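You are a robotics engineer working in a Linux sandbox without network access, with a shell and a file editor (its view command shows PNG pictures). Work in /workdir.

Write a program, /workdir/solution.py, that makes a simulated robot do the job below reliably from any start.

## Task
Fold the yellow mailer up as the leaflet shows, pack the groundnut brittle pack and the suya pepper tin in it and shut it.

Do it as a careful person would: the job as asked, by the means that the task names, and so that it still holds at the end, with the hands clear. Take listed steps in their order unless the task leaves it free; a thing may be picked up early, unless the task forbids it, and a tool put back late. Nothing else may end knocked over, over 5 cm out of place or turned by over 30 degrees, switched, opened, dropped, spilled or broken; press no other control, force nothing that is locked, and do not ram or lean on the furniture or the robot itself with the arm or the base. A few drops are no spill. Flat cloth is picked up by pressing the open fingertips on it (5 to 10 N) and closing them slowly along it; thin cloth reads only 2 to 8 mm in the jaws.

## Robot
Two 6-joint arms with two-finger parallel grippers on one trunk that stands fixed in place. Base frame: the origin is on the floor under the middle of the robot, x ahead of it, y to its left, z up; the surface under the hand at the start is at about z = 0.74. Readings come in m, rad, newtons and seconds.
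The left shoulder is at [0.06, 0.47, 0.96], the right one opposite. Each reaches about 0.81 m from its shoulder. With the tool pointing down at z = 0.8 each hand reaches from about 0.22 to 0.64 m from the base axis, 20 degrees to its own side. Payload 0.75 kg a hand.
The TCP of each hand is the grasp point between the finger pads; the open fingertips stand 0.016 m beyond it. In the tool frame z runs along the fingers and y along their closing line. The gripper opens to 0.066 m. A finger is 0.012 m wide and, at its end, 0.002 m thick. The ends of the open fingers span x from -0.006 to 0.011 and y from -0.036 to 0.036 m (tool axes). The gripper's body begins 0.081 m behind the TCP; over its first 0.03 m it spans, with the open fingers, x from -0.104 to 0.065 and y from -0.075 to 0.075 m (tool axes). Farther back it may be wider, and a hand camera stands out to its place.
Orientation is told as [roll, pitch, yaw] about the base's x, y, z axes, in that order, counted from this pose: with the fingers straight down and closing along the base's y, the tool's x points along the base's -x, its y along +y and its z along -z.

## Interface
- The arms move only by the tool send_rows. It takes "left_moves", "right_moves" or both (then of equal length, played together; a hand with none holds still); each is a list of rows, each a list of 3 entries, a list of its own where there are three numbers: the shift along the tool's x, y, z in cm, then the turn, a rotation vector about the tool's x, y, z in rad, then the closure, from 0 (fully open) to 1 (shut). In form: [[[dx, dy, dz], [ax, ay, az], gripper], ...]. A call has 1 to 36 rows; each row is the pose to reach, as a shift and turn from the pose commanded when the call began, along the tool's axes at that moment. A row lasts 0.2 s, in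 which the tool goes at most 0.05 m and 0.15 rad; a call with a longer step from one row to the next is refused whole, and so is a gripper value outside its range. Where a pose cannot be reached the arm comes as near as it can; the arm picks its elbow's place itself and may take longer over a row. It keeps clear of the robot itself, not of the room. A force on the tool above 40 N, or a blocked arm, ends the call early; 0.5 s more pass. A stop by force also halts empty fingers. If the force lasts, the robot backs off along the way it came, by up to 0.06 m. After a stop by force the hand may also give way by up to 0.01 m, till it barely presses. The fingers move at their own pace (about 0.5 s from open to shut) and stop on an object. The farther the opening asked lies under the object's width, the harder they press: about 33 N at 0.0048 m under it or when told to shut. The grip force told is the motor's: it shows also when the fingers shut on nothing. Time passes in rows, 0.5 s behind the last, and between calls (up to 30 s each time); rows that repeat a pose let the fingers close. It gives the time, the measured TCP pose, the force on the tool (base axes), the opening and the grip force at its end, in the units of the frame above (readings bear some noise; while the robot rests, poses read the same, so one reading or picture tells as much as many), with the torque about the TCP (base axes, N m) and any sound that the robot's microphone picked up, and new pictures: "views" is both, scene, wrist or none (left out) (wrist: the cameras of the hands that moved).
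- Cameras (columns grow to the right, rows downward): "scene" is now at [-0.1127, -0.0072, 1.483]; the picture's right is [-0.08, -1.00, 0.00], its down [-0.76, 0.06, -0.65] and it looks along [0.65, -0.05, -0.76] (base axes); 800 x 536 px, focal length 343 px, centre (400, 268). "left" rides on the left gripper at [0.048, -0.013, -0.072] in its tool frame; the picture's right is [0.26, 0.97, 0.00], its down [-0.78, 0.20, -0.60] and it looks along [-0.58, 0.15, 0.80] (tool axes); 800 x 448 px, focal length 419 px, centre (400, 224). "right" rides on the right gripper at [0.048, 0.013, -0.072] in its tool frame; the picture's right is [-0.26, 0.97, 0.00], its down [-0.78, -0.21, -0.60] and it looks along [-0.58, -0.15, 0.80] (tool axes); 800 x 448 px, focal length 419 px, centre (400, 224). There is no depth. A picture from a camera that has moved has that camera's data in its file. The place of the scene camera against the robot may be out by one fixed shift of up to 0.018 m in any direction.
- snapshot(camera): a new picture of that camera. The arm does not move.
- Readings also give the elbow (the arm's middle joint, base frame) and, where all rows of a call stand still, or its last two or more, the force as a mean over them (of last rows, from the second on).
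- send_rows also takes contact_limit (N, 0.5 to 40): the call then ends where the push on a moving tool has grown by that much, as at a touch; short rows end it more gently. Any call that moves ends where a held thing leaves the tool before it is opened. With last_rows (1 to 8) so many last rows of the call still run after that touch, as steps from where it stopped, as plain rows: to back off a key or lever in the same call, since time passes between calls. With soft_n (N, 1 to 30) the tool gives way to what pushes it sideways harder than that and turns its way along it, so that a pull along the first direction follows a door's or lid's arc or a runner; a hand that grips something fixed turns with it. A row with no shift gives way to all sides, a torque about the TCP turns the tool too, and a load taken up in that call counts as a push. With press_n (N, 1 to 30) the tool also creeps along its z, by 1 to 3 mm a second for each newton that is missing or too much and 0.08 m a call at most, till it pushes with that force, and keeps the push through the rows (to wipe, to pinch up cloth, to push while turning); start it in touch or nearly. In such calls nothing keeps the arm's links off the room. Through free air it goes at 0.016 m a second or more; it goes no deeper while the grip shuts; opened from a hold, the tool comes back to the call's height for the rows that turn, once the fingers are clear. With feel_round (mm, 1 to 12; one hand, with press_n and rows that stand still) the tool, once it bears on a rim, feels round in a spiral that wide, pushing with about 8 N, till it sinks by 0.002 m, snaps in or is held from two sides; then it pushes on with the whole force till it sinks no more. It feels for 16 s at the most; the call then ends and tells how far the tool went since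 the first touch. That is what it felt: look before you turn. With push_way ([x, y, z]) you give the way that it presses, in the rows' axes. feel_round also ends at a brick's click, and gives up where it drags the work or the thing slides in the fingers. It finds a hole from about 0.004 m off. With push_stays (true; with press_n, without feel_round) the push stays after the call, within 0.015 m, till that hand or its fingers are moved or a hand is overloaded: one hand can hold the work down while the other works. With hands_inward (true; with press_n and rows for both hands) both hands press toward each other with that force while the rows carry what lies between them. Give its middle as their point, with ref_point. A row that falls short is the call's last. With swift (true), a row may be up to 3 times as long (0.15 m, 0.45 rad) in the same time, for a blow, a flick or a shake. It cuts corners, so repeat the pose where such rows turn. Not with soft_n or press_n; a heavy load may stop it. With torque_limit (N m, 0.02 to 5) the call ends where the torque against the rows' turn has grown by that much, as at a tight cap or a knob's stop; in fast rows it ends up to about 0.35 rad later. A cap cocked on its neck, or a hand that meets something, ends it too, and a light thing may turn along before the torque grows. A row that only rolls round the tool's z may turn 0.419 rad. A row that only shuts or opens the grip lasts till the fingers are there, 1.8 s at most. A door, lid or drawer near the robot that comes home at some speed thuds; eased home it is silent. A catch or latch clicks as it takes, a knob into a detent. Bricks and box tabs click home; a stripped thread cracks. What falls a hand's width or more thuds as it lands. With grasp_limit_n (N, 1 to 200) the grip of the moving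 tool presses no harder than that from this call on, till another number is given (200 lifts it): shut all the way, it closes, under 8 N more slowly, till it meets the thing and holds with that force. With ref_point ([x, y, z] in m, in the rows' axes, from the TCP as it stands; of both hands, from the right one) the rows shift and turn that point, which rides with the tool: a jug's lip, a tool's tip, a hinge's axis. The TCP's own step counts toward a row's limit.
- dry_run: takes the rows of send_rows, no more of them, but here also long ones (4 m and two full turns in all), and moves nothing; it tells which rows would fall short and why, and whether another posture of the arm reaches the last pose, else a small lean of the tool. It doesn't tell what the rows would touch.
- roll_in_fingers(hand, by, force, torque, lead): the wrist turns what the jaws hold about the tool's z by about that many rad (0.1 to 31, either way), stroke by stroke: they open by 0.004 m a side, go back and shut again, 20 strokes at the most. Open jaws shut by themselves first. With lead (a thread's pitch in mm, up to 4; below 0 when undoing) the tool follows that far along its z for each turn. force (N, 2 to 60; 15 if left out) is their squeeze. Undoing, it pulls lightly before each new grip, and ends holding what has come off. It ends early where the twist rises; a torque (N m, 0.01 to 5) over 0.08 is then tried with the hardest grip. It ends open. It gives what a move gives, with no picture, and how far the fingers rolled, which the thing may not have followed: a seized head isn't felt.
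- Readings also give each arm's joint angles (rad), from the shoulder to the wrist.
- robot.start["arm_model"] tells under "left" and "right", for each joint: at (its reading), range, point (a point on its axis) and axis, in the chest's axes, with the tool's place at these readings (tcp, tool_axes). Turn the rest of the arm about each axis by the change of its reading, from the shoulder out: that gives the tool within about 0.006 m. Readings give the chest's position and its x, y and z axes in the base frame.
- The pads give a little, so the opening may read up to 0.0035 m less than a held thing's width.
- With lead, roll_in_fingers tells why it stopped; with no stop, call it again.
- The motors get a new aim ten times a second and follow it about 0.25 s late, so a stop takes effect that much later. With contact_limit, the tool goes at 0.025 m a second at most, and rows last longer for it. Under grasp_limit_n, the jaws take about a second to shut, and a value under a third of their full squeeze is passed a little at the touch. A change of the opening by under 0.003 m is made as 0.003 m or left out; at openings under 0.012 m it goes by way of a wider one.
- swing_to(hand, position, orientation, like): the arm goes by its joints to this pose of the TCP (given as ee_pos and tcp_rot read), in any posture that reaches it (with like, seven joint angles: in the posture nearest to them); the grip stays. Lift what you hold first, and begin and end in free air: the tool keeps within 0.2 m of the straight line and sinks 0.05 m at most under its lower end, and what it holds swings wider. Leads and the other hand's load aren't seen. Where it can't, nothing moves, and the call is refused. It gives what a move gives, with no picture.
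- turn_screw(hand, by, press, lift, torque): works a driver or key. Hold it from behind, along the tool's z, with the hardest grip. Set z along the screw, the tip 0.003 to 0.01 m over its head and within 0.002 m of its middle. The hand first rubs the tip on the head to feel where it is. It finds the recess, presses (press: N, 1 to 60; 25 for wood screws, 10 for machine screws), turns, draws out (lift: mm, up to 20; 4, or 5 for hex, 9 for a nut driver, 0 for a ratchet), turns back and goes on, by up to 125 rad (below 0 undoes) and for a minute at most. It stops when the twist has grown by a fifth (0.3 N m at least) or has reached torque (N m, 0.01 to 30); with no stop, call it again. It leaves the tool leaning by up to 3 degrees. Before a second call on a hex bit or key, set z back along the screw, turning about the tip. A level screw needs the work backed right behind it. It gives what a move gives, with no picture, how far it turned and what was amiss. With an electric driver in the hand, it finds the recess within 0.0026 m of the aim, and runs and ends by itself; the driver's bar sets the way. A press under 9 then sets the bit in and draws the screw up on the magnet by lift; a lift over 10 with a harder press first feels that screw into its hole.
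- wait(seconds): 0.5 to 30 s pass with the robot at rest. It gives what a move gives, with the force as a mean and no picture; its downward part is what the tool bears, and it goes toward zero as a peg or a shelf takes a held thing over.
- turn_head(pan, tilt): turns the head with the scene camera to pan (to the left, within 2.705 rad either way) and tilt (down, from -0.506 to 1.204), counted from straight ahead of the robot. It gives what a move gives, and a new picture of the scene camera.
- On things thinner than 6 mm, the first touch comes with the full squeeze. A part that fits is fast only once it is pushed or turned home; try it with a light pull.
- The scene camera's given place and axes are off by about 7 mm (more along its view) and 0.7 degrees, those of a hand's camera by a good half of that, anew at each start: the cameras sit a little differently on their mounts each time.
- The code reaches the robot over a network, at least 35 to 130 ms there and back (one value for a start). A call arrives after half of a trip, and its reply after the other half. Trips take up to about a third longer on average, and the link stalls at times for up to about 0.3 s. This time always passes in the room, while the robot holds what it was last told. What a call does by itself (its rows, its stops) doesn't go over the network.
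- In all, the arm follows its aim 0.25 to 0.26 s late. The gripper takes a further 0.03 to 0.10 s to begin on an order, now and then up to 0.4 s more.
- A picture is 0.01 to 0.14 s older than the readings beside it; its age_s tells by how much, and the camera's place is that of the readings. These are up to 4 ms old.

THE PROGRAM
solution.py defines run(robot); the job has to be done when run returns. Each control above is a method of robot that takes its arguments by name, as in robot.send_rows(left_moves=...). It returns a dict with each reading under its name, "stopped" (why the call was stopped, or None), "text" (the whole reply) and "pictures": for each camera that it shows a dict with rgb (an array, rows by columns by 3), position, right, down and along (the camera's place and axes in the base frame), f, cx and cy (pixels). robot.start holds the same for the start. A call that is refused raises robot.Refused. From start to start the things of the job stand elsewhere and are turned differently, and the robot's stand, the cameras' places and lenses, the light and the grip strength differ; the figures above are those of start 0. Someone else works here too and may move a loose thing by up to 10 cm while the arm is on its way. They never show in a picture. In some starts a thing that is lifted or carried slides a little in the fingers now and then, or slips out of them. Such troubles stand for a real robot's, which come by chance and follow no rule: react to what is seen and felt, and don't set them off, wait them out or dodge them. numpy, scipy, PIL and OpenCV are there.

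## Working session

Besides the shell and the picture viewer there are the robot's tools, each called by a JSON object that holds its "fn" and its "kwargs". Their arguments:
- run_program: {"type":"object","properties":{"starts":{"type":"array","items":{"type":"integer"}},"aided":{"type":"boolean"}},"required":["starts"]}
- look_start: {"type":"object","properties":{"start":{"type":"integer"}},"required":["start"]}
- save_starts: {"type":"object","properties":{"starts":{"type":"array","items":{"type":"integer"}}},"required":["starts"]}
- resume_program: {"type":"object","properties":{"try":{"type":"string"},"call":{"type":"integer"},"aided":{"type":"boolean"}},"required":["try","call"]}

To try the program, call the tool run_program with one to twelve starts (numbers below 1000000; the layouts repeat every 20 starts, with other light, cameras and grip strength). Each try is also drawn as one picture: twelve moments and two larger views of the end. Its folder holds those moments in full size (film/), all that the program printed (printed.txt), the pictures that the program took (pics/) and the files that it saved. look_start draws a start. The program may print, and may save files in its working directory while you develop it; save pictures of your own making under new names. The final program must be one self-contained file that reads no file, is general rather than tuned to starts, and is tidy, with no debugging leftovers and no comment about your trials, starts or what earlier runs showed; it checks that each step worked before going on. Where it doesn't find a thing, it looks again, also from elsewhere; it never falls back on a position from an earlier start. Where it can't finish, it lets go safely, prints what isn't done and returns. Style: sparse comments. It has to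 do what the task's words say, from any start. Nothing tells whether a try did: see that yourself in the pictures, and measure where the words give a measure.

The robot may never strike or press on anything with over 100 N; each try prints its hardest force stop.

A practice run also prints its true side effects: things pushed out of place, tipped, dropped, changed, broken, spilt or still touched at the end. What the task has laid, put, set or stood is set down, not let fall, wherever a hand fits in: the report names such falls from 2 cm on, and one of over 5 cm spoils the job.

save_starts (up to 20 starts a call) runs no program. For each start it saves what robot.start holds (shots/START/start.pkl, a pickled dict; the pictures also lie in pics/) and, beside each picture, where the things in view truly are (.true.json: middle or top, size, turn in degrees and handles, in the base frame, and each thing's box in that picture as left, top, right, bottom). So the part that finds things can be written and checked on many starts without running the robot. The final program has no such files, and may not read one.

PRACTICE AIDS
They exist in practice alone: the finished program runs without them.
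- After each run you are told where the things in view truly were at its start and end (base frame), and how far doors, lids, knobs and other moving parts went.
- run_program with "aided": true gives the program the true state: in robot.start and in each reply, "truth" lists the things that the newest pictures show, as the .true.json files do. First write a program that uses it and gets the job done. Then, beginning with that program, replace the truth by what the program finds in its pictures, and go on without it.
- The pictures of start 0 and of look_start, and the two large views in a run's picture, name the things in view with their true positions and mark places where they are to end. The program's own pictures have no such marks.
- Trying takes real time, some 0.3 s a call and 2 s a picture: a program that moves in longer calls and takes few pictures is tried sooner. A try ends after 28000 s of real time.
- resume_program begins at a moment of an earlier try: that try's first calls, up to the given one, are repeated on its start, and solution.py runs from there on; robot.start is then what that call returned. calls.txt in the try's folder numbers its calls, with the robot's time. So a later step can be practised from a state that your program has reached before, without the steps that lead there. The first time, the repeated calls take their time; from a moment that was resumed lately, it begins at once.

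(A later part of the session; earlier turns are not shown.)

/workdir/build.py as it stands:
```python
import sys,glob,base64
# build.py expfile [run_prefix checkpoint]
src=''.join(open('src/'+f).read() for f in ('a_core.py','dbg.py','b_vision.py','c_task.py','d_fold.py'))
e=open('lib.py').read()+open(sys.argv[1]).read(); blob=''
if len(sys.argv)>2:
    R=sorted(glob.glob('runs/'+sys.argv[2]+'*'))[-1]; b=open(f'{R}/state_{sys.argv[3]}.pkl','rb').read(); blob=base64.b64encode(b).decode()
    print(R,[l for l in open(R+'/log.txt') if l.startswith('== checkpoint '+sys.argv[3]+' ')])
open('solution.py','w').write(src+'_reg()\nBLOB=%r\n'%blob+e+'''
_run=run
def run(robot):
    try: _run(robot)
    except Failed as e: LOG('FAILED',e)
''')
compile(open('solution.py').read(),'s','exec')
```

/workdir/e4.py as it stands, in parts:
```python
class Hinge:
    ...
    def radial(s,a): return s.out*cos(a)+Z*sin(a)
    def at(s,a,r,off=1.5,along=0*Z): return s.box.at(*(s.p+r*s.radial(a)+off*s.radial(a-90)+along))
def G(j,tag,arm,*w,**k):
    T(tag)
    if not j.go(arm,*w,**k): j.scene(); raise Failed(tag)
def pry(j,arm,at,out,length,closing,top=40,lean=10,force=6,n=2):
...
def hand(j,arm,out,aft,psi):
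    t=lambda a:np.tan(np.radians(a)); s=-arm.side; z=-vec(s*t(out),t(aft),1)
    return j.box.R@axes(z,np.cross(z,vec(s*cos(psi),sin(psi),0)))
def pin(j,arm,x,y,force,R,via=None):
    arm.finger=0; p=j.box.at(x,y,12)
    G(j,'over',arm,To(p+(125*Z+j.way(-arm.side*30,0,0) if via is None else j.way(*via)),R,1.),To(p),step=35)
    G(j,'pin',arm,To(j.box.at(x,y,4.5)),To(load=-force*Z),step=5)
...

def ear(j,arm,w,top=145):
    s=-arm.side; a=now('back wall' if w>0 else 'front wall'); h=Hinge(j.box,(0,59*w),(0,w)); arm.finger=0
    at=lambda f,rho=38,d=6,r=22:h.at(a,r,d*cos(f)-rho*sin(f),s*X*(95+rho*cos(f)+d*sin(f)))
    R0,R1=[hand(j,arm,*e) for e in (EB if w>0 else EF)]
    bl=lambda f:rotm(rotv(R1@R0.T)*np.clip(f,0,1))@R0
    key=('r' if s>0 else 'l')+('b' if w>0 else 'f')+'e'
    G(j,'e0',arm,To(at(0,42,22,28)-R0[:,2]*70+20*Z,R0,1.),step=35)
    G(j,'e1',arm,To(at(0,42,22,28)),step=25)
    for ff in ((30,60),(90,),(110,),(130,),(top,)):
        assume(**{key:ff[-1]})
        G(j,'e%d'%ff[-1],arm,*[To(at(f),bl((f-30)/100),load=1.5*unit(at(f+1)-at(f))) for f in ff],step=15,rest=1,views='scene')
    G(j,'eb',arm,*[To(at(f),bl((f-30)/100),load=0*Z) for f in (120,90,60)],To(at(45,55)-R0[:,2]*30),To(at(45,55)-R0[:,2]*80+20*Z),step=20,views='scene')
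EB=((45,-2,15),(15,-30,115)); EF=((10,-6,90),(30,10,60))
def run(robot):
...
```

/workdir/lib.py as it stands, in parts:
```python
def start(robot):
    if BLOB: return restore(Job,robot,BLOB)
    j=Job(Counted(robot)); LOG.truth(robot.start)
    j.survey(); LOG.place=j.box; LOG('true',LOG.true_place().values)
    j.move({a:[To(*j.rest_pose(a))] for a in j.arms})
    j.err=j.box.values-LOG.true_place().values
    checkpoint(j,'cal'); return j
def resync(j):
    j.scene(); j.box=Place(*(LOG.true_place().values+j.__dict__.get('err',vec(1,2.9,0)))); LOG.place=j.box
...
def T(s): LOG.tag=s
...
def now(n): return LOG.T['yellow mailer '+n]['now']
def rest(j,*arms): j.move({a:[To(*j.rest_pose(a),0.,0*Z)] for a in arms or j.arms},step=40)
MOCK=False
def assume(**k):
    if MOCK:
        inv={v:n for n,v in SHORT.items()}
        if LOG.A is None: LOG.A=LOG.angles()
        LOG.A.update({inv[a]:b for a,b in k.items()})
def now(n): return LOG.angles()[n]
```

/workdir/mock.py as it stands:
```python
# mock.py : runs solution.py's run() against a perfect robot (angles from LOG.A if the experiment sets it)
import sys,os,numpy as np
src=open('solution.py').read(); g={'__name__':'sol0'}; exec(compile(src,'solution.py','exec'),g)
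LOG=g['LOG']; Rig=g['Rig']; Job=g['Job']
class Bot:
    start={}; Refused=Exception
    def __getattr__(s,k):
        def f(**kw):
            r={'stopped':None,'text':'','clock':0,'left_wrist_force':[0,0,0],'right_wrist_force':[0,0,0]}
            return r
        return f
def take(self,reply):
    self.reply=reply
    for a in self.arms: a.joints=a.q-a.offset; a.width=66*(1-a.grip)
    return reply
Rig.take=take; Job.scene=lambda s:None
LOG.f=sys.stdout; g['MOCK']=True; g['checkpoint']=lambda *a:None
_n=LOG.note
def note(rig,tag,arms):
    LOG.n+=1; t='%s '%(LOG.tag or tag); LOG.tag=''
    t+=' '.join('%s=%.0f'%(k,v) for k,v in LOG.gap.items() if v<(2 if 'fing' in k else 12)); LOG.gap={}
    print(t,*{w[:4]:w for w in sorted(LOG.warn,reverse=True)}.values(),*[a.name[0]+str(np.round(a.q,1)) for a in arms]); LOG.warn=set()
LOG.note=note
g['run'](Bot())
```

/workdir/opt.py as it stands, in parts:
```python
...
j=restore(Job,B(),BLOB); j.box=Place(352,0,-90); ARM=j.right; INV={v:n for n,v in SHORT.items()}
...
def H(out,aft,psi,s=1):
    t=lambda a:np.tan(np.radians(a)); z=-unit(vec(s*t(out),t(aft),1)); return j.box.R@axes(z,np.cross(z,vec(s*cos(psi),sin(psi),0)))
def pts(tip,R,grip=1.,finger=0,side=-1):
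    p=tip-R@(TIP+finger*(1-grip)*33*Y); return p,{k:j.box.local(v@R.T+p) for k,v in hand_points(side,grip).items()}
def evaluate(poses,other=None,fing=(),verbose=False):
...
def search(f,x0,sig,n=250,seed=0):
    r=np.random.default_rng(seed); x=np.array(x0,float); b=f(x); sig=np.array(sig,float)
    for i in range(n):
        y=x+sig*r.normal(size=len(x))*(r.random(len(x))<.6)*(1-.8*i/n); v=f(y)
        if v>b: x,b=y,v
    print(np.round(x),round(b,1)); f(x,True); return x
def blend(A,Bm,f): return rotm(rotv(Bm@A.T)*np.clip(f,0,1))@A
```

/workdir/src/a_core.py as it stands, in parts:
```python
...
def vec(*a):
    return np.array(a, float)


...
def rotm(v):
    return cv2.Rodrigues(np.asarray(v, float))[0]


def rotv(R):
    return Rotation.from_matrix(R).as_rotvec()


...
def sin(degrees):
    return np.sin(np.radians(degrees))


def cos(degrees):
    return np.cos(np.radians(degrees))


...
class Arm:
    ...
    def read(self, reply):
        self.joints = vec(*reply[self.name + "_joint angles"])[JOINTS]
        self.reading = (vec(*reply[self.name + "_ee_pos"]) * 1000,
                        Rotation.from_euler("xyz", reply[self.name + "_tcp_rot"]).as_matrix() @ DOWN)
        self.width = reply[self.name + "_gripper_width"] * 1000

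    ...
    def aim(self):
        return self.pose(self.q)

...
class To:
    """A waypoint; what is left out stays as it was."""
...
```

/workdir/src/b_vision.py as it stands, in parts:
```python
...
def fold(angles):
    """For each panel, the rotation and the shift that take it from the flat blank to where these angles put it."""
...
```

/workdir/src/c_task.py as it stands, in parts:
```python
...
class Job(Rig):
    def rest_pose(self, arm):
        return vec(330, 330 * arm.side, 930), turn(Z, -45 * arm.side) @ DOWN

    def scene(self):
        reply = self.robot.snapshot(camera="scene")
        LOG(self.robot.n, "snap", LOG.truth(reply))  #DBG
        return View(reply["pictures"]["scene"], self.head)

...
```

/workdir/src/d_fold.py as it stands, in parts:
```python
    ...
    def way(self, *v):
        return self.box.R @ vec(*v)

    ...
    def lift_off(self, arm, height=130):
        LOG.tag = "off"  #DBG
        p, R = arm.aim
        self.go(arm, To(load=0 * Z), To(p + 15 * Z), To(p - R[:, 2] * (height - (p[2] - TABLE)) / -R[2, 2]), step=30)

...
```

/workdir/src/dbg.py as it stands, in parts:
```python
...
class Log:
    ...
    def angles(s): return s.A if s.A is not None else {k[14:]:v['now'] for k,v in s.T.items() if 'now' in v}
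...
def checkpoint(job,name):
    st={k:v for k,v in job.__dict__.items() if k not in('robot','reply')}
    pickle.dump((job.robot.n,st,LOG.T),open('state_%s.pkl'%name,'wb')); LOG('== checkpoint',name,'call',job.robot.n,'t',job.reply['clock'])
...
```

```bash
cd /workdir && cat > o1.py <<'E'
from opt import *
other=pts(j.box.at(-58,-5,4),H(18,-6,90,-1),side=1)[1]
def f(x,v=False):
    P=[]; pen=0; w=1; K=[H(*x[:3]),H(*x[3:6]),H(*x[6:])]
    for ph,rho,d,r in ((0,42,20,28),(25,42,6,26),(45,42,6,25),(65,42,6,25),(80,42,6,25),(92,42,6,25),(105,40,6,22),(120,40,6,22),(145,40,6,22)):
        h=Hinge(j.box,(0,59*w),(0,w)); R=blend(K[0],K[1],ph/80) if ph<=80 else blend(K[1],K[2],(ph-80)/50)
        tip=h.at(80,r,d*cos(ph)-rho*sin(ph),X*(95+rho*cos(ph)+d*sin(ph)))
        P.append((tip,R,1.,0,[{'B':82,'F':85,'lid':8,'rfe':0,'rbe':ph}]))
        nrm=j.way(sin(ph),w*cos(ph),0); c=np.degrees(np.arcsin(-R[:,2]@nrm))
        pen+=max(0,(-15 if ph<50 else 10 if ph<120 else 22)-c)
    return evaluate(P,other,fing=('rw','lid','rfe'),verbose=v)-pen
for x0 in ((45,-2,15,25,-18,60,15,-30,115),(45,-2,-90,25,-18,-90,15,-35,-90),(50,0,0,58,-15,0,65,-40,-20),(35,-15,60,15,-25,90,10,-30,110)): search(f,x0,(8,8,25)*3,300)
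E
time python3 o1.py
```

```text
[ 47.  -3. -25.  20. -14.  92.  15. -32. 137.] 0.7
{'rw': 1, 'lid': 12, 'F': 13, 'sing': 16, 'rfe': 24, 'tuck': 26, 'reach': 30}
[ 0.4  0.7  1.8  1.4  0.7 -1.7] [ 0.8  0.5  1.9  0.2  0.3 -2.5] [ 1.   0.6  1.8 -1.1  0.4 -2.1]
[  44.   11.  -46.   17.  -16.  -75.   11.  -30. -111.] 6.5
{'rw': 9, 'hands': 16, 'sing': 16, 'F': 16, 'lid': 17, 'rfe': 19, 'tuck': 22}
[ 0.4  0.7  1.7  1.1  0.9 -1. ] [ 0.9  0.5  1.9 -0.   0.3  0.6] [ 1.   0.6  1.8 -0.8  0.5  2.2]
[ 48.  -2. -78.  49. -15. -27.  50. -29. -31.] 11.9
{'rw': 16, 'rfe': 16, 'F': 19, 'lid': 23, 'lim': 25, 'reach': 30, 'table': 30}
[ 0.4  0.7  1.8  1.4  0.7 -0.9] [ 0.6  0.6  2.1  2.   0.6 -2.2] [ 0.8  0.6  2.1  2.5  0.5 -2.6]
[ 42.   7.  28.  15. -18.  57.  18. -19.  69.] -0.1
{'rw': 0, 'lid': 16, 'sing': 19, 'tuck': 25, 'reach': 30, 'lim': 30, 'hands': 30}
[ 0.5  0.7  1.7  1.1  0.8 -2.6] [ 0.9  0.5  1.9 -0.2  0.4 -1.5] [ 0.9  0.6  1.8 -0.2  0.4 -1.6]
real	0m33.251s
user	0m33.254s
sys	0m0.068s
```

```bash
cd /workdir && python3 - <<'E'
s=open('p1.py').read()
s=s.replace("R0,R1=[hand(j,arm,*e) for e in (EB if w>0 else EF)]","R0,Rm,R1=[hand(j,arm,*e) for e in (EB if w>0 else EF)]")
s=s.replace("bl=lambda f:rotm(rotv(R1@R0.T)*np.clip(f,0,1))@R0","bl=lambda f:blend(R0,Rm,f/80) if f<=80 else blend(Rm,R1,(f-80)/50)").replace("bl((f-30)/100)","bl(f)")
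s=s.replace("EB=((45,-2,15),(15,-30,115)); EF=((10,-6,90),(30,10,60))","EB=((48,-2,-70),(50,-15,-30),(52,-29,-30)); EF=((10,-6,90),(20,2,75),(30,10,60))\ndef blend(A,B,f): return rotm(rotv(B@A.T)*np.clip(f,0,1))@A")
s=s.replace("rho=38,d=6","rho=40,d=6")
open('p1.py','w').write(s)
E
cat p1.py > e4.py && cat >> e4.py <<'E'
def run(robot):
    j=start(robot); L,R=j.arms; assume(B=78,F=85,lid=6)
    pin(j,L,-40,-5,12,hand(j,L,18,-6,90)); resync(j)
    ear(j,R,1); assume(rbe=75); ear(j,R,-1); assume(rfe=75); rest(j,R)
    j.lift_off(L); rest(j); resync(j)
    pin(j,R,40,0,12,hand(j,R,15,-6,90),via=(0,0,125)); resync(j)
    ear(j,L,1); assume(lbe=75); ear(j,L,-1); assume(lfe=75); rest(j,L)
    j.lift_off(R); rest(j); resync(j); checkpoint(j,'ears')
E
python3 build.py e4.py 029 back && python3 mock.py | grep -v 'fing/...=. [lr]\[\|^[a-z0-9]*  [lr]\['
```

```text
runs/029_start12 ['== checkpoint back call 76 t 201.8\n']
```

{"fn": "resume_program", "kwargs": {"try": "runs/029_start12", "call": 76, "aided": true}}

```text
start 12: the program ran to its end; ended at 301 s after 46 calls; force stops 0; side effects: none; picture: runs/030_start12/film.png
truly, at the start (base frame, m): yellow mailer middle [0.306, 0.016, 0.741], turned -81.0 degrees; groundnut brittle pack middle [0.485, -0.273, 0.749], turned -5.0 degrees; yellow mailer inside top [0.309, 0.016, 0.743], turned -81.0 degrees; suya pepper tin middle [0.513, 0.244, 0.749], turned 33.0 degrees; yellow mailer left back ear middle [0.375, 0.15, 0.741], turned to 0.0 degrees (shut 90.0, open 0.0); yellow mailer left lid wing middle [0.467, 0.155, 0.741], turned to 0.0 degrees (shut 90.0, open 0.0); yellow mailer right outer wall middle [0.327, -0.113, 0.741], turned to -0.0 degrees (shut 90.0, open 0.0); yellow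 mailer left outer wall middle [0.284, 0.145, 0.741], turned to -0.0 degrees (shut 90.0, open 0.0); yellow mailer right wall top middle [0.333, -0.149, 0.741], turned to 0.0 degrees (shut 90.0, open 0.0); yellow mailer back wall middle [0.396, 0.031, 0.741], turned to -0.0 degrees (shut 90.0, open 0.0); yellow mailer left wall top middle [0.278, 0.18, 0.741], turned to 0.0 degrees (shut 90.0, open 0.0); yellow mailer right inner wall middle [0.339, -0.184, 0.741], turned to 0.0 degrees (shut 90.0, open 0.0); yellow mailer right back ear middle [0.414, -0.089, 0.741], turned to 0.0 degrees (shut 90.0, open 0.0); yellow mailer lid middle [0.485, 0.045, 0.741], turned to -0.0 degrees (shut 90.0, open 0.0); yellow mailer left inner wall middle [0.273, 0.215, 0.741], turned to 0.0 degrees (shut 90.0, open 0.0); yellow mailer right front ear middle [0.236, -0.119, 0.741], turned to -0.0 degrees (shut 90.0, open 0.0)
truly, at the end (base frame, m): yellow mailer middle [0.393, -0.005, 0.741], turned -88.0 degrees; groundnut brittle pack middle [0.518, -0.215, 0.749], turned -7.0 degrees; yellow mailer inside top [0.397, -0.005, 0.743], turned -88.0 degrees; suya pepper tin middle [0.513, 0.244, 0.749], turned 33.0 degrees; yellow mailer right inner wall middle [0.401, -0.207, 0.743], turned to 0.7 degrees (shut 90.0, open 0.0); yellow mailer left inner wall middle [0.384, 0.197, 0.743], turned to -0.0 degrees (shut 90.0, open 0.0); yellow mailer right front ear middle [0.336, -0.129, 0.773], turned to 1.6 degrees (shut 90.0, open 0.0); yellow mailer right wall top middle [0.399, -0.172, 0.742], turned to 0.7 degrees (shut 90.0, open 0.0); yellow mailer left wall top middle [0.386, 0.162, 0.742], turned to 1.0 degrees (shut 90.0, open 0.0); yellow mailer left front ear middle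 [0.326, 0.114, 0.773], turned to 2.2 degrees (shut 90.0, open 0.0); yellow mailer right outer wall middle [0.398, -0.136, 0.742], turned to 0.5 degrees (shut 90.0, open 0.0); yellow mailer left outer wall middle [0.387, 0.126, 0.742], turned to 0.4 degrees (shut 90.0, open 0.0); yellow mailer left lid wing middle [0.508, 0.111, 0.848], turned to 1.2 degrees (shut 90.0, open 0.0); yellow mailer right back ear middle [0.452, -0.107, 0.781], turned to 69.4 degrees (shut 90.0, open 0.0); yellow mailer right lid wing middle [0.517, -0.111, 0.848], turned to 0.1 degrees (shut 90.0, open 0.0); yellow mailer left back ear middle [0.443, 0.101, 0.781], turned to 68.9 degrees (shut 90.0, open 0.0)
truly, parts that move: yellow mailer left back ear turns from 90 (shut) to 0 (open) degrees: 0 at the start, -2.3 to 135.8 on the way, 68.9 at the end; yellow mailer left lid wing turns from 90 (shut) to 0 (open) degrees: 0 at the start, 0 to 1.3 on the way, 1.2 at the end; yellow mailer right outer wall turns from 90 (shut) to 0 (open) degrees: -0 at the start, -3.6 to 1 on the way, 0.5 at the end; yellow mailer left outer wall turns from 90 (shut) to 0 (open) degrees: -0 at the start, -4 to 2.2 on the way, 0.4 at the end; yellow mailer right wall top turns from 90 (shut) to 0 (open) degrees: 0 at the start, 0 to 2 on the way, 0.7 at the end; yellow mailer back wall turns from 90 (shut) to 0 (open) degrees: -0 at the start, -0 to 131.5 on the way, 57.7 at the end; yellow mailer left wall top turns from 90 (shut) to 0 (open) degrees: 0 at the start, 0 to 3.1 on the way, 1 at the end; yellow mailer right inner wall turns from 90 (shut) to 0 (open) degrees: 0 at the start, 0 to 1.3 on the way, 0.7 at the end
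```

```bash
cd /workdir && ./lg | sed 's/ \(lt\|rt\|ri\|lw\)=1//g'
```

```text
77 over |L p(-40 -7 11) e(-0 -2 -1) F(-5 -4 3) w0   # M(355 -9 742)y-92 t0 F=83 B=68 lid=6 lfe=-12 rfe=-8 lbe=-1 rbe=8 
78 pin |L p(-40 -6 2) e(0 -1 -2) F(-7 -5 16) w0   # M(355 -10 741)y-92 t0 F=83 B=67 lid=5 lfe=-12 rfe=-8 lbe=-1 rbe=8 
79 snap 
80 e0 |R p(189 89 85) e(-0 0 -0) F(2 -6 1) w0   
81 e1 |R p(137 90 19) e(-0 -0 0) F(2 -4 4) w0   
82 e60 |R p(121 37 33) e(1 -1 -1) F(-2 6 -7) w0   # M(355 -10 741)y-92 t0 F=83 B=72 lid=5 lfe=-12 rfe=-8 lbe=-1 rbe=53 
83 e90 |R p(101 29 36) e(-0 -2 -1) F(-1 4 -7) w0   # M(355 -10 741)y-92 t0 F=83 B=69 lid=5 lfe=-12 rfe=-8 lbe=-1 rbe=87 
84 e110 |R p(87 29 37) e(-0 -2 0) F(0 0 2) w0   # M(355 -10 741)y-92 t0 F=83 B=64 lid=5 lfe=-12 rfe=-8 lbe=-1 rbe=105 
85 e130 |R p(72 34 35) e(-2 -1 0) F(4 -4 4) w0   # M(355 -10 741)y-92 t0 F=83 B=61 lid=5 lfe=-12 rfe=-8 lbe=-1 rbe=123 
86 e145 |R p(65 43 32) e(-1 1 -0) F(4 -5 3) w0   # M(355 -10 741)y-92 t0 F=83 B=58 lid=5 lfe=-12 rfe=-8 lbe=-1 rbe=137 
87 eb |R p(197 33 108) e(-0 -1 -1) F(-4 6 -4) w0   # M(355 -10 741)y-92 t0 F=83 B=58 lid=5 lfe=-12 rfe=-8 lbe=-1 rbe=70 
88 e0 |R p(148 -91 117) e(-1 -0 1) F(-6 4 -3) w0   
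89 e1 |R p(136 -84 27) e(-1 0 0) F(4 -3 3) w0   
90 e60 |R p(121 -32 25) e(1 -2 -2) F(8 -7 3) w0   # M(365 -6 742)y-86 t1 F=104 B=59 lid=5 lfe=-12 rfe=16 lbe=-1 rbe=70 ro=-2 rt=2 
91 e90 |R p(103 -25 27) e(2 -3 -1) F(11 -9 6) w0   # M(371 -3 743)y-83 t1 F=105 B=59 lid=5 lfe=-12 rfe=16 lbe=-1 rbe=70 lo=1 ro=-3 rt=2 
92 e110 |R p(89 -26 28) e(2 -3 -0) F(12 -9 6) w0   # M(375 -1 743)y-81 t1 F=105 B=59 lid=5 lfe=-12 rfe=15 lbe=-1 rbe=70 lo=1 ro=-2 rt=2 
93 e130 |R p(80 -25 29) e(6 3 2) F(17 -9 11) w0   # M(377 1 743)y-79 t1 F=106 B=59 lid=5 lfe=-12 rfe=15 lbe=-1 rbe=70 lo=1 ro=-2 rt=2 
94 e145 |R p(78 -22 30) e(12 12 3) F(22 -9 16) w0   # M(378 2 743)y-79 t1 F=106 B=59 lid=5 lfe=-12 rfe=15 lbe=-1 rbe=70 lo=1 ro=-2 rt=2 
95 eb |R p(150 -35 128) e(-2 1 2) F(0 0 -4) w0   # M(378 2 741)y-79 t0 F=83 B=59 lid=5 lfe=-12 rfe=3 lbe=-1 rbe=70 lo=1 ro=-2 
96 move |R p(321 -15 192) e(-1 2 2) F(-0 1 -4) w66   # M(378 2 741)y-79 t0 F=83 B=59 lid=5 lfe=-12 rfe=3 lbe=-1 rbe=70 lo=1 
97 off |L p(-81 -16 130) e(1 2 -0) F(6 6 -3) w0   # M(377 1 741)y-79 t0 F=83 B=59 lid=5 lfe=-12 rfe=3 lbe=-1 rbe=70 lo=1 
98 move |L p(-339 -40 192) e(-0 1 2) F(3 6 -0) w66 |R p(321 -14 193) e(-0 3 3) F(-2 2 -2) w66   
99 snap 
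100 over |R p(41 -1 12) e(1 -1 -0) F(-1 1 2) w0   
101 pin |R p(41 -2 2) e(1 -2 -3) F(4 -4 15) w0   
102 snap 
103 e0 |L p(-189 91 80) e(-0 1 -1) F(-2 -5 4) w0   
104 e1 |L p(-138 93 13) e(-1 0 -1) F(-3 -4 3) w0   
105 e60 |L p(-121 42 34) e(-1 -1 -2) F(3 5 -5) w0   # M(377 1 741)y-79 t0 F=83 B=71 lid=5 lfe=-12 rfe=3 lbe=49 rbe=70 
106 e90 |L p(-103 35 39) e(-2 -1 -2) F(2 3 -0) w0   # M(377 1 741)y-79 t0 F=83 B=71 lid=5 lfe=-12 rfe=3 lbe=81 rbe=70 
107 e110 |L p(-88 36 39) e(-1 -1 -2) F(-6 -3 4) w0   # M(377 1 741)y-79 t0 F=83 B=64 lid=5 lfe=-12 rfe=3 lbe=104 rbe=70 
108 e130 |L p(-75 40 36) e(-1 -1 -2) F(-5 -3 4) w0   # M(377 1 741)y-79 t0 F=83 B=59 lid=5 lfe=-12 rfe=3 lbe=122 rbe=70 
109 e145 |L p(-67 46 33) e(-1 -0 -1) F(-5 -4 2) w0   # M(377 1 741)y-79 t0 F=83 B=57 lid=5 lfe=-12 rfe=3 lbe=136 rbe=70 
110 eb |L p(-197 40 111) e(0 1 -1) F(3 5 -4) w0   # M(377 1 741)y-79 t0 F=83 B=57 lid=5 lfe=-12 rfe=3 lbe=69 rbe=70 
111 e0 |L p(-149 -90 115) e(-0 2 -1) F(-4 -1 1) w0   
112 e1 |L p(-137 -85 26) e(0 -0 -0) F(-6 -1 3) w0   
113 e60 |L p(-120 -33 25) e(-0 -2 -2) F(-5 -5 1) w0   # M(386 -3 742)y-84 t0 F=104 B=58 lid=5 lfe=15 rfe=3 lbe=69 rbe=69 lo=-2 
114 e90 |L p(-101 -27 26) e(0 -5 -2) F(-7 -6 2) w0   # M(392 -5 743)y-87 t1 F=107 B=58 lid=5 lfe=15 rfe=3 lbe=69 rbe=69 lo=-3 lt=2 ro=1 
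115 e110 |L p(-88 -31 25) e(-1 -8 -3) F(-10 -8 5) w0   # M(392 -5 743)y-87 t1 F=111 B=58 lid=5 lfe=15 rfe=2 lbe=69 rbe=69 lo=-4 lt=3 ro=1 
116 e130 |L p(-72 -34 28) e(2 -6 0) F(-6 -5 3) w0   # M(393 -6 741)y-87 t0 F=111 B=58 lid=5 lfe=-1 rfe=2 lbe=69 rbe=69 lo=1 ro=1 
117 e145 |L p(-63 -40 28) e(3 -6 1) F(-6 -3 3) w0   # M(393 -6 741)y-87 t0 F=107 B=58 lid=5 lfe=-1 rfe=2 lbe=69 rbe=69 lo=1 ro=1 
118 eb |L p(-150 -34 128) e(2 1 2) F(0 -0 -5) w0   # M(393 -5 741)y-88 t0 F=83 B=58 lid=5 lfe=2 rfe=2 lbe=69 rbe=69 
119 move |L p(-332 13 191) e(0 1 1) F(-0 -0 -4) w66   
120 off |R p(71 -11 131) e(-2 2 1) F(-5 7 -3) w0   
121 move |L p(-330 14 194) e(2 1 4) F(2 1 -4) w66 |R p(315 -112 191) e(-1 1 1) F(-2 6 -2) w64   
122 snap 
== checkpoint ears call 122 t 301.2
```

```bash
cd /workdir
cat >> p1.py <<'E'
def fork_pin(j,arm,x,force=14,lean=25):
    arm.finger=0; R=hand(j,arm,lean,-5,0); a=now('front wall'); top=j.box.at(x,-59-45*cos(a),45); up=-R[:,2]
    G(j,'over',arm,To(top+up*70+20*Z,R,0.45),To(top+up*15),step=35)
    G(j,'fork',arm,To(j.box.at(x,-60,25)+j.way(*(j.box.R.T@up*[1,0,0]))*20),To(j.box.at(x,-59.5,10),grip=0.86),step=12,rest=2)
    G(j,'pin',arm,To(j.box.at(x,-59.5,4.5)),To(load=-force*Z),step=5)
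def unfork(j,arm):
    p,R=arm.aim
    G(j,'unfork',arm,To(load=0*Z),To(p+6*Z),To(grip=0.6),To(p-R[:,2]*130),step=20)
def lever(j,arm,other,top=146,hold=20):
    s=-arm.side; h=Hinge(j.box,(0,59),(0,1)); a0=now('back wall'); arm.finger=0
    Q=hand(j,arm,62,-8,0)
    at=lambda a,x=66,off=10:h.at(a,200,off,x*s*X)
    G(j,'pre',arm,To(at(a0,150,30)+40*Z,Q,1.),To(at(a0,120,30)),To(at(a0,66,30)),step=30)
    assume(B=135)
    G(j,'lever',arm,*[To(at(a)) for a in (a0+10,60,75,90,105,120,130,138,top)],step=20,rest=1,views='scene')
    j.take(j.robot.wait(seconds=hold)); j.scene(); assume(B=78)
    G(j,'back',arm,*[To(at(a)) for a in (130,110,90,70,58)],To(at(58,170)),step=25,views='scene')
E
sed -i 's/def ear(j,arm,w,top=145)/def ear(j,arm,w,top=135)/; s/for ff in ((30,60),(90,),(110,),(130,),(top,))/for ff in ((30,60),(90,110,top))/' p1.py
cat p1.py > e4.py && cat >> e4.py <<'E'
def run(robot):
    j=start(robot); L,R=j.arms
    pin(j,L,-142,-20,15,hand(j,L,35,0,0)); resync(j)
    lever(j,R,L); j.lift_off(L); rest(j); resync(j); checkpoint(j,'back')
    fork_pin(j,L,-30); resync(j)
    ear(j,R,1); assume(rbe=75); ear(j,R,-1); assume(rfe=75); rest(j,R)
    unfork(j,L); rest(j); resync(j)
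    fork_pin(j,R,25); resync(j)
    ear(j,L,1); assume(lbe=75); ear(j,L,-1); assume(lfe=75); rest(j,L)
    unfork(j,R); rest(j); resync(j); checkpoint(j,'ears')
E
python3 build.py e4.py 029 bup && python3 mock.py | grep  '=\|REACH\|DECK\|TABLE'
```

```text
runs/029_start12 ['== checkpoint bup call 62 t 168.1\n']
lever r:fing/tuck=0 r[ 0.9  0.3  2.4  2.2  0.7 -2.9]
back r:fing/tuck=0 r[ 0.2  0.6  1.5  1.3  1.1 -2.2]
fork l:cam/F=8 l:cam/lfe=2 l:fing/F=2 l[ 1.   0.6  1.8  0.5  0.3 -1. ]
pin l:cam/F=2 l:cam/lfe=1 l[ 1.   0.6  1.8  0.5  0.3 -1. ]
e1 r:fing/rfe=2 r[ 1.   0.4  2.1  0.   0.4 -2.2]
e60 r:fing/rfe=0 r[ 0.8  0.5  1.9  0.4  0.5 -2.5]
e135 r:fing/rfe=2 r[ 0.8  0.6  1.8  0.9  0.7 -2.6]
unfork l:cam/F=2 l:cam/lfe=1 l:fing/F=2 l[ 1.   0.2  2.   0.3  0.6 -0.9]
fork r:cam/F=5 r:cam/rfe=6 r:fing/F=2 r[ 1.   0.6  1.8  0.5  0.3 -1. ]
pin r:cam/F=2 r:cam/rfe=1 r[ 1.   0.6  1.8  0.5  0.3 -1. ]
e1 l:fing/lfe=0 l[ 1.   0.4  2.1  0.   0.5 -2.1]
e60 l:fing/lfe=0 l[ 0.8  0.5  1.9  0.4  0.5 -2.5]
e135 l:fing/lfe=2 l[ 0.8  0.6  1.8  0.8  0.7 -2.6]
unfork r:cam/F=2 r:cam/rfe=1 r:fing/F=2 r[ 0.9  0.2  2.   0.4  0.5 -0.9]
```

```bash
cd /workdir && sed -i 's/def fork_pin(j,arm,x,force=14,lean=25)/def fork_pin(j,arm,x,force=14,lean=20)/; s/R=hand(j,arm,lean,-5,0); a=now/R=hand(j,arm,lean,-5,180); a=now/' p1.py e4.py && sed -i 's/fork_pin(j,L,-30)/fork_pin(j,L,-35)/; s/fork_pin(j,R,25)/fork_pin(j,R,30)/' e4.py && python3 build.py e4.py 029 bup && python3 mock.py | grep  '=\|REACH\|DECK\|TABLE\|^pin'
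```

```text
runs/029_start12 ['== checkpoint bup call 62 t 168.1\n']
pin  l[ 0.6  0.5  2.1  1.4  0.5 -2.2]
lever r:fing/tuck=0 r[ 0.9  0.3  2.4  2.2  0.7 -2.9]
back r:fing/tuck=0 r[ 0.2  0.6  1.5  1.3  1.1 -2.2]
fork l:fing/F=2 l[1.  0.6 1.8 0.3 0.4 2.3]
pin  l[1.  0.6 1.8 0.3 0.4 2.3]
e1 r:fing/rfe=2 r[ 1.   0.4  2.1  0.   0.4 -2.2]
e60 r:fing/rfe=0 r[ 0.8  0.5  1.9  0.4  0.5 -2.5]
e135 r:fing/rfe=2 r[ 0.8  0.6  1.8  0.9  0.7 -2.6]
unfork l:fing/F=2 l[1.  0.3 1.9 0.2 0.7 2.4]
fork r:fing/F=2 r[1.  0.6 1.8 0.3 0.4 2.3]
pin  r[1.  0.6 1.8 0.3 0.4 2.3]
e1 l:fing/lfe=0 l[ 1.   0.4  2.1  0.   0.5 -2.1]
e60 l:fing/lfe=0 l[ 0.8  0.5  1.9  0.4  0.5 -2.5]
e135 l:fing/lfe=2 l[ 0.8  0.6  1.8  0.8  0.7 -2.6]
unfork r:fing/F=2 r[1.  0.2 1.9 0.2 0.6 2.4]
```

{"fn": "resume_program", "kwargs": {"try": "runs/029_start12", "call": 62, "aided": true}}

```text
start 12: the program ran to its end; ended at 309 s after 47 calls; force stops 0; side effects: none; picture: runs/031_start12/film.png
truly, at the start (base frame, m): yellow mailer middle [0.306, 0.016, 0.741], turned -81.0 degrees; groundnut brittle pack middle [0.485, -0.273, 0.749], turned -5.0 degrees; yellow mailer inside top [0.309, 0.016, 0.743], turned -81.0 degrees; suya pepper tin middle [0.513, 0.244, 0.749], turned 33.0 degrees; yellow mailer left back ear middle [0.375, 0.15, 0.741], turned to 0.0 degrees (shut 90.0, open 0.0); yellow mailer left lid wing middle [0.467, 0.155, 0.741], turned to 0.0 degrees (shut 90.0, open 0.0); yellow mailer right outer wall middle [0.327, -0.113, 0.741], turned to -0.0 degrees (shut 90.0, open 0.0); yellow mailer left outer wall middle [0.284, 0.145, 0.741], turned to -0.0 degrees (shut 90.0, open 0.0); yellow mailer right wall top middle [0.333, -0.149, 0.741], turned to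 0.0 degrees (shut 90.0, open 0.0); yellow mailer back wall middle [0.396, 0.031, 0.741], turned to -0.0 degrees (shut 90.0, open 0.0); yellow mailer left wall top middle [0.278, 0.18, 0.741], turned to 0.0 degrees (shut 90.0, open 0.0); yellow mailer right inner wall middle [0.339, -0.184, 0.741], turned to 0.0 degrees (shut 90.0, open 0.0); yellow mailer right back ear middle [0.414, -0.089, 0.741], turned to 0.0 degrees (shut 90.0, open 0.0); yellow mailer lid middle [0.485, 0.045, 0.741], turned to -0.0 degrees (shut 90.0, open 0.0); yellow mailer left inner wall middle [0.273, 0.215, 0.741], turned to 0.0 degrees (shut 90.0, open 0.0); yellow mailer right front ear middle [0.236, -0.119, 0.741], turned to -0.0 degrees (shut 90.0, open 0.0)
truly, at the end (base frame, m): yellow mailer middle [0.362, -0.008, 0.742], turned -91.0 degrees; groundnut brittle pack middle [0.507, -0.216, 0.749], turned -8.0 degrees; yellow mailer inside top [0.366, -0.008, 0.743], turned -91.0 degrees; suya pepper tin middle [0.513, 0.244, 0.749], turned 33.0 degrees; yellow mailer right inner wall middle [0.359, -0.21, 0.743], turned to 1.2 degrees (shut 90.0, open 0.0); yellow mailer left inner wall middle [0.364, 0.195, 0.742], turned to 0.0 degrees (shut 90.0, open 0.0); yellow mailer right wall top middle [0.36, -0.174, 0.742], turned to 1.1 degrees (shut 90.0, open 0.0); yellow mailer right lid wing middle [0.46, -0.12, 0.858], turned to 0.1 degrees (shut 90.0, open 0.0); yellow mailer left wall top middle [0.364, 0.159, 0.742], turned to 0.5 degrees (shut 90.0, open 0.0); yellow mailer right front ear middle [0.317, -0.112, 0.778], turned to 66.9 degrees (shut 90.0, open 0.0); yellow mailer left lid wing middle [0.462, 0.102, 0.858], turned to 1.2 degrees (shut 90.0, open 0.0);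 yellow mailer right outer wall middle [0.36, -0.139, 0.742], turned to 0.0 degrees (shut 90.0, open 0.0); yellow mailer right back ear middle [0.407, -0.114, 0.779], turned to 64.7 degrees (shut 90.0, open 0.0); yellow mailer left front ear middle [0.32, 0.097, 0.778], turned to 69.3 degrees (shut 90.0, open 0.0); yellow mailer left outer wall middle [0.363, 0.123, 0.742], turned to -0.0 degrees (shut 90.0, open 0.0); yellow mailer left back ear middle [0.41, 0.098, 0.779], turned to 63.6 degrees (shut 90.0, open 0.0)
truly, parts that move: yellow mailer left back ear turns from 90 (shut) to 0 (open) degrees: 0 at the start, -3.8 to 126.3 on the way, 63.6 at the end; yellow mailer left lid wing turns from 90 (shut) to 0 (open) degrees: 0 at the start, 0 to 1.3 on the way, 1.2 at the end; yellow mailer right outer wall turns from 90 (shut) to 0 (open) degrees: -0 at the start, -1.5 to 0.2 on the way, 0 at the end; yellow mailer left outer wall turns from 90 (shut) to 0 (open) degrees: -0 at the start, -0 to 0.7 on the way, -0 at the end; yellow mailer right wall top turns from 90 (shut) to 0 (open) degrees: 0 at the start, 0 to 1.3 on the way, 1.1 at the end; yellow mailer back wall turns from 90 (shut) to 0 (open) degrees: -0 at the start, -0 to 137.2 on the way, 70.3 at the end; yellow mailer left wall top turns from 90 (shut) to 0 (open) degrees: 0 at the start, 0 to 0.5 on the way, 0.5 at the end; yellow mailer right inner wall turns from 90 (shut) to 0 (open) degrees: 0 at the start, 0 to 1.3 on the way, 1.2 at the end
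```

```bash
cd /workdir && sed -i 's/abs(T\[.yellow mailer .+k\]\[.now.\])>0.6/abs(T["yellow mailer "+k]["now"])>1.5/' src/dbg.py; ./lg | sed 's/ \(lt\|rt\|ri\|lw\)=1//g' | grep -v 'snap $'
```

```text
63 over |L p(-142 -20 13) e(0 0 1) F(-3 -3 3) w0   # M(357 -6 742)y-90 t0 F=83 B=33 lfe=-12 rfe=-8 lbe=1 rbe=14 
64 pin |L p(-140 -18 6) e(2 2 1) F(-7 -5 26) w0   # M(358 -8 742)y-90 t0 F=83 B=33 lfe=-12 rfe=-8 lbe=1 rbe=14 
66 pre |R p(64 242 85) e(-2 -2 1) F(5 -11 3) w0   # M(358 -8 743)y-90 t1 F=83 B=33 lfe=-12 rfe=-8 lbe=1 rbe=14 lo=1 
67 lever |R p(68 -98 122) e(2 4 -0) F(-1 3 4) w0   # M(358 -8 742)y-91 t0 F=83 B=135 lid=14 lfe=-12 rfe=-8 lbe=-1 rbe=14 ro=-2 
69 snap # M(358 -8 742)y-91 t0 F=83 B=137 lid=12 lfe=-12 rfe=-8 lbe=-4 rbe=-3 
70 back |R p(171 175 166) e(1 2 0) F(-2 8 -3) w0   # M(358 -8 742)y-91 t0 F=83 B=79 lid=1 lfe=-12 rfe=-8 lbe=-1 rbe=3 
71 off |L p(-232 -20 132) e(0 1 2) F(2 5 -3) w0   
72 move |L p(-337 -31 189) e(0 1 -1) F(-1 -5 -3) w66 |R p(321 -31 191) e(-2 -0 1) F(-3 6 -1) w66   
== checkpoint back call 73 t 214.4
74 over |L p(-40 -66 59) e(-0 -1 0) F(-6 -3 2) w38   
75 fork |L p(-35 -59 9) e(-0 0 -1) F(-4 -4 3) w9   
76 pin |L p(-35 -59 3) e(1 0 -1) F(-4 -2 16) w9   
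78 e0 |R p(191 85 92) e(2 0 0) F(2 -5 3) w0   
79 e1 |R p(137 87 24) e(0 1 -0) F(2 -5 3) w0   
80 e60 |R p(120 31 28) e(-0 -1 -1) F(-1 6 -4) w0   # M(358 -8 742)y-91 t0 F=83 B=85 lid=1 lfe=-12 rfe=-8 lbe=-1 rbe=54 
81 e135 |R p(71 32 29) e(-0 1 -1) F(4 -3 4) w0   # M(358 -8 741)y-91 t0 F=83 B=71 lid=1 lfe=-12 rfe=-8 lbe=-1 rbe=128 
82 eb |R p(198 27 102) e(0 -1 -1) F(-3 5 -6) w0   # M(358 -8 741)y-91 t0 F=83 B=71 lid=1 lfe=-12 rfe=-8 lbe=-1 rbe=65 
83 e0 |R p(149 -91 116) e(-0 0 0) F(-6 3 -2) w0   
84 e1 |R p(135 -86 28) e(-2 -2 1) F(4 -1 3) w0   
85 e60 |R p(119 -29 28) e(-1 1 0) F(5 -5 2) w0   # M(358 -8 741)y-90 t0 F=92 B=71 lid=1 lfe=-12 rfe=60 lbe=-1 rbe=65 
86 e135 |R p(70 -30 27) e(-1 -0 0) F(5 -4 2) w0   # M(358 -8 742)y-90 t0 F=76 B=71 lid=1 lfe=-12 rfe=132 lbe=-1 rbe=65 
87 eb |R p(150 -34 126) e(-2 1 -0) F(-1 1 -4) w0   # M(358 -8 741)y-90 t0 F=76 B=71 lid=1 lfe=-12 rfe=67 lbe=-1 rbe=65 
88 move |R p(323 -25 192) e(-1 0 2) F(-1 1 -4) w66   
89 unfork |L p(-78 -71 127) e(1 -0 1) F(6 5 -3) w26   # M(359 -8 742)y-91 t0 F=77 B=71 lid=1 lfe=-12 rfe=67 lbe=-1 rbe=65 
90 move |L p(-335 -37 191) e(1 1 1) F(3 5 -1) w66 |R p(322 -25 194) e(-1 1 4) F(-1 1 -2) w66   
92 over |R p(35 -69 59) e(0 1 -0) F(4 -2 2) w37   
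93 fork |R p(31 -59 10) e(1 1 0) F(4 -2 3) w9   # M(361 -8 741)y-90 t0 F=78 B=71 lid=1 lfe=-12 rfe=67 lbe=-1 rbe=65 
94 pin |R p(30 -60 2) e(0 -0 -2) F(5 -1 15) w9   # M(361 -8 742)y-90 t0 F=78 B=71 lid=1 lfe=-12 rfe=67 lbe=-1 rbe=65 
96 e0 |L p(-189 87 88) e(-0 -0 -0) F(-2 -6 3) w0   
97 e1 |L p(-138 88 20) e(-1 -1 -1) F(-3 -5 3) w0   
98 e60 |L p(-120 34 31) e(0 -2 -1) F(2 6 -8) w0   # M(361 -8 742)y-90 t0 F=78 B=81 lid=1 lfe=-12 rfe=67 lbe=53 rbe=65 
99 e135 |L p(-71 35 31) e(-0 -1 -2) F(-5 -3 4) w0   # M(361 -8 741)y-90 t0 F=78 B=70 lid=1 lfe=-12 rfe=67 lbe=126 rbe=65 
100 eb |L p(-197 32 107) e(0 -0 0) F(3 6 -3) w0   # M(361 -8 742)y-90 t0 F=78 B=70 lid=1 lfe=-12 rfe=67 lbe=64 rbe=65 
101 e0 |L p(-148 -93 113) e(1 1 1) F(5 5 -2) w0   
102 e1 |L p(-137 -87 24) e(-0 -0 -1) F(-4 -3 2) w0   
103 e60 |L p(-119 -33 31) e(1 -0 1) F(-5 -6 2) w0   # M(361 -8 741)y-91 t0 F=88 B=70 lid=1 lfe=58 rfe=67 lbe=64 rbe=65 
104 e135 |L p(-70 -32 30) e(1 0 -0) F(-6 -4 3) w0   # M(361 -8 742)y-91 t0 F=75 B=70 lid=1 lfe=137 rfe=67 lbe=64 rbe=65 
105 eb |L p(-151 -38 129) e(1 -0 1) F(0 -0 -3) w0   # M(361 -8 742)y-91 t0 F=75 B=70 lid=1 lfe=69 rfe=67 lbe=64 rbe=65 
106 move |L p(-337 -34 191) e(-0 1 1) F(0 -1 -5) w66   
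107 unfork |R p(73 -74 126) e(-0 -1 -1) F(-6 3 -3) w26   # M(362 -8 742)y-91 t0 F=75 B=70 lid=1 lfe=69 rfe=67 lbe=64 rbe=65 
108 move |L p(-337 -32 194) e(0 2 4) F(2 0 -3) w66 |R p(322 -35 192) e(-0 -1 2) F(-4 5 0) w65   
== checkpoint ears call 109 t 308.6
```

```bash
cd /workdir
cat >> p1.py <<'E'
def side(s): return 'right' if s>0 else 'left'
def edge_z(s):
    R,t=fold(LOG.angles())[side(s)+' inner wall']; return (R@vec(232*s,0,0)+t)[2]
def raise_flap(j,arm):
    s=-arm.side; k=side(s)[0]
    for i in range(4):
        pry(j,arm,(98.2*s,0),(s,0),134.3,(-1,0),top=20,force=6); j.scene()
        if edge_z(s)>7 or MOCK: break
    h=Hinge(j.box,(98.2*s,0),(s,0)); Q=hand(j,arm,55,0,-90); P=lambda x,z:j.box.at(x*s,0,z)
    n=lambda a:j.way(*h.radial(a+90))
    G(j,'tilt',arm,To(P(246,35),Q),To(P(244,5.5)),step=25)
    G(j,'under',arm,To(P(216,5)),To(h.at(12,114),load=2*n(12)),step=10,views='scene')
    assume(**{k+'o':88})
    G(j,'raise',arm,*[To(h.at(a,110),load=1.5*n(a)) for a in (30,50,70,88)],step=15,rest=2,views='both')
    assume(**{k+'o':45})
    G(j,'down',arm,*[To(h.at(a,114,4),load=0*Z) for a in (70,50,32)],To(h.at(30,165)),step=20,views='scene')
def roll(j,arm,y=-10):
    s=-arm.side; k=side(s)[0]; P=lambda x,z:j.box.at(x*s,y,z); H=lambda o,a:hand(j,arm,o,a,-90); F=lambda x,z:j.way(x*s,0,z)
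    G(j,'r0',arm,To(P(285,22),H(50,0)),step=25)
    G(j,'r1',arm,To(P(247,22)),To(P(196,46)),To(P(143,61),load=F(-1.5,0)),step=15,views='scene')
    assume(**{k+'o':90,k+'t':45})
    G(j,'r3',arm,To(P(106,48),H(50,-3),load=F(-4,-2)),step=12,rest=1,views='both')
    assume(**{k+'t':80})
    G(j,'r4',arm,To(P(103,48),H(25,-12),load=F(-2,-3)),step=12,rest=1,views='both')
    assume(**{k+'t':90,k+'i':22})
    G(j,'r5',arm,To(P(102,38),H(10,-22),0.15,F(-1,-3)),step=12,rest=1,views='both')
    assume(**{k+'i':52})
    G(j,'r6',arm,To(P(101,28),H(5,-25),0.47,F(0,-2)),step=12,rest=1,views='both')
    assume(**{k+'i':88})
    G(j,'r7',arm,To(P(100,25),H(2,-25),0.75,F(0,0)),step=12,rest=2,views='both')
    G(j,'r8',arm,To(P(95,25),H(0,-25),1.),step=12,rest=5,views='both')
    G(j,'open',arm,To(P(110,25),grip=0.4),step=12,rest=2,views='both')
    G(j,'up',arm,To(P(115,100)+j.way(0,-25,0)),step=25,views='both')
E
cat p1.py > e4.py && cat >> e4.py <<'E'
def run(robot):
    j=start(robot); L,R=j.arms; assume(B=88)
    pin(j,L,-25,-5,18,hand(j,L,15,-6,90),via=(0,0,125)); resync(j)
    raise_flap(j,R); checkpoint(j,'flap')
    roll(j,R); rest(j,R)
    j.lift_off(L); rest(j); resync(j); checkpoint(j,'roll')
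E
python3 build.py e4.py 031 ears && python3 mock.py
```

```text
runs/031_start12 ['== checkpoint ears call 109 t 308.6\n']
over  l[ 1.   0.7  1.5  0.1  0.6 -2.3]
pin  l[ 1.   0.8  1.5  0.1  0.6 -2.3]
pre  r[0.6 0.5 2.  0.3 0.6 0.4]
in  r[0.6 0.5 2.  0.3 0.6 0.4]
lift  r[0.7 0.4 2.  0.2 0.7 0.5]
ease  r[0.6 0.4 2.  0.2 0.7 0.5]
tilt  r[ 0.2  0.6  2.2  1.6  0.9 -1.2]
under r:fing/ri=0 r[ 0.3  0.5  2.2  1.6  0.9 -1.1]
raise  r[ 0.6  0.4  2.   1.5  0.7 -0.6]
down r:fing/ri=0 r[ 0.2  0.3  2.3  1.4  0.9 -0.9]
r0  r[ 0.1  0.4  2.3  1.4  0.9 -1.1]
r1 r:fing/ri=0 r[ 0.5  0.4  2.1  1.5  0.7 -0.7]
r3  r[ 0.6  0.5  2.1  1.7  0.6 -0.8]
r4 hands=6 r:fing/rfe=0 r[0.9 0.4 1.9 0.3 0.3 0.6]
r5 r:hous/tuck=11 r:fing/rfe=0 hands=-12 r[ 1.   0.5  1.8 -0.5  0.5  1.5]
r6 r:fing/rfe=0 hands=-13 r:fing/ro=2 r:fing/ri=0 r[ 1.1  0.6  1.8 -0.7  0.6  1.6]
r7 r:fing/rfe=0 hands=-9 r:fing/ro=0 r[ 1.1  0.6  1.8 -0.7  0.6  1.6]
r8 r:fing/rfe=0 r:fing/ro=0 r:fing/rt=0 r:fing/ri=0 hands=-8 r[ 1.1  0.6  1.8 -0.7  0.7  1.6]
open r:fing/rfe=0 r:fing/ro=1 hands=-12 r[ 1.1  0.6  1.8 -0.6  0.7  1.6]
up r:fing/rfe=0 hands=-11 r[ 1.1  0.4  1.8 -0.5  0.8  1.5]
move  r[ 0.6 -0.1  2.1 -0.   1.2 -0.2]
off  l[ 0.9  0.4  1.6  0.1  0.9 -2.3]
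move  l[ 0.5 -0.1  2.1 -0.   1.2 -0.3] r[ 0.6 -0.1  2.1 -0.   1.2 -0.2]
```

```bash
cd /workdir && python3 - <<'E'
s=open('p1.py').read()
s=s.replace("def roll(j,arm,y=-10):","def roll(j,arm,other,y=-6):")
s=s.replace("    assume(**{k+'t':90,k+'i':22})\n","    assume(**{k+'t':90,k+'i':22})\n    p=other.aim[0]; G(j,'unpin',other,To(load=0*Z),To(p+20*Z),To(p+125*Z+j.way(-s*25,0,0)),To(*j.rest_pose(other)),step=30,views='scene')\n")
s=s.replace("H(25,-12),load=F(-2,-3)","H(28,-10),load=F(-2,-3)").replace("H(10,-22)","H(10,-20)").replace("H(5,-25)","H(5,-21)").replace("H(2,-25)","H(2,-21)").replace("H(0,-25)","H(0,-21)")
open('p1.py','w').write(s)
E
cat p1.py > e4.py && cat >> e4.py <<'E'
def run(robot):
    j=start(robot); L,R=j.arms; assume(B=88,F=88,rfe=90,rbe=90)
    pin(j,L,-25,-5,18,hand(j,L,18,-6,90),via=(0,0,125)); resync(j)
    raise_flap(j,R); checkpoint(j,'flap')
    roll(j,R,L); rest(j); resync(j); checkpoint(j,'roll')
E
python3 build.py e4.py 031 ears && python3 mock.py | grep '=\|REACH'
```

```text
runs/031_start12 ['== checkpoint ears call 109 t 308.6\n']
under r:fing/ri=0 r[ 0.3  0.5  2.2  1.6  0.9 -1.1]
down r:fing/ri=0 r[ 0.2  0.3  2.3  1.4  0.9 -0.9]
r1 r:fing/ri=0 r[ 0.5  0.4  2.1  1.5  0.7 -0.7]
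r5 r:hous/tuck=4 r[ 1.   0.5  1.8 -0.4  0.5  1.4]
r6 r:hous/lid=12 r:hous/tuck=10 r:fing/ro=2 r:fing/ri=0 r[ 1.   0.6  1.8 -0.5  0.6  1.4]
r7 r:hous/lid=12 r:hous/tuck=12 r:fing/ro=0 r[ 1.   0.6  1.8 -0.5  0.6  1.4]
r8 r:hous/lid=12 r:fing/rfe=0 r:fing/ro=0 r:fing/rt=0 r:fing/ri=0 r[ 1.   0.6  1.8 -0.5  0.7  1.4]
open r:hous/lid=12 r:hous/rw=12 r:fing/ro=1 r[ 1.   0.6  1.7 -0.5  0.7  1.4]
```

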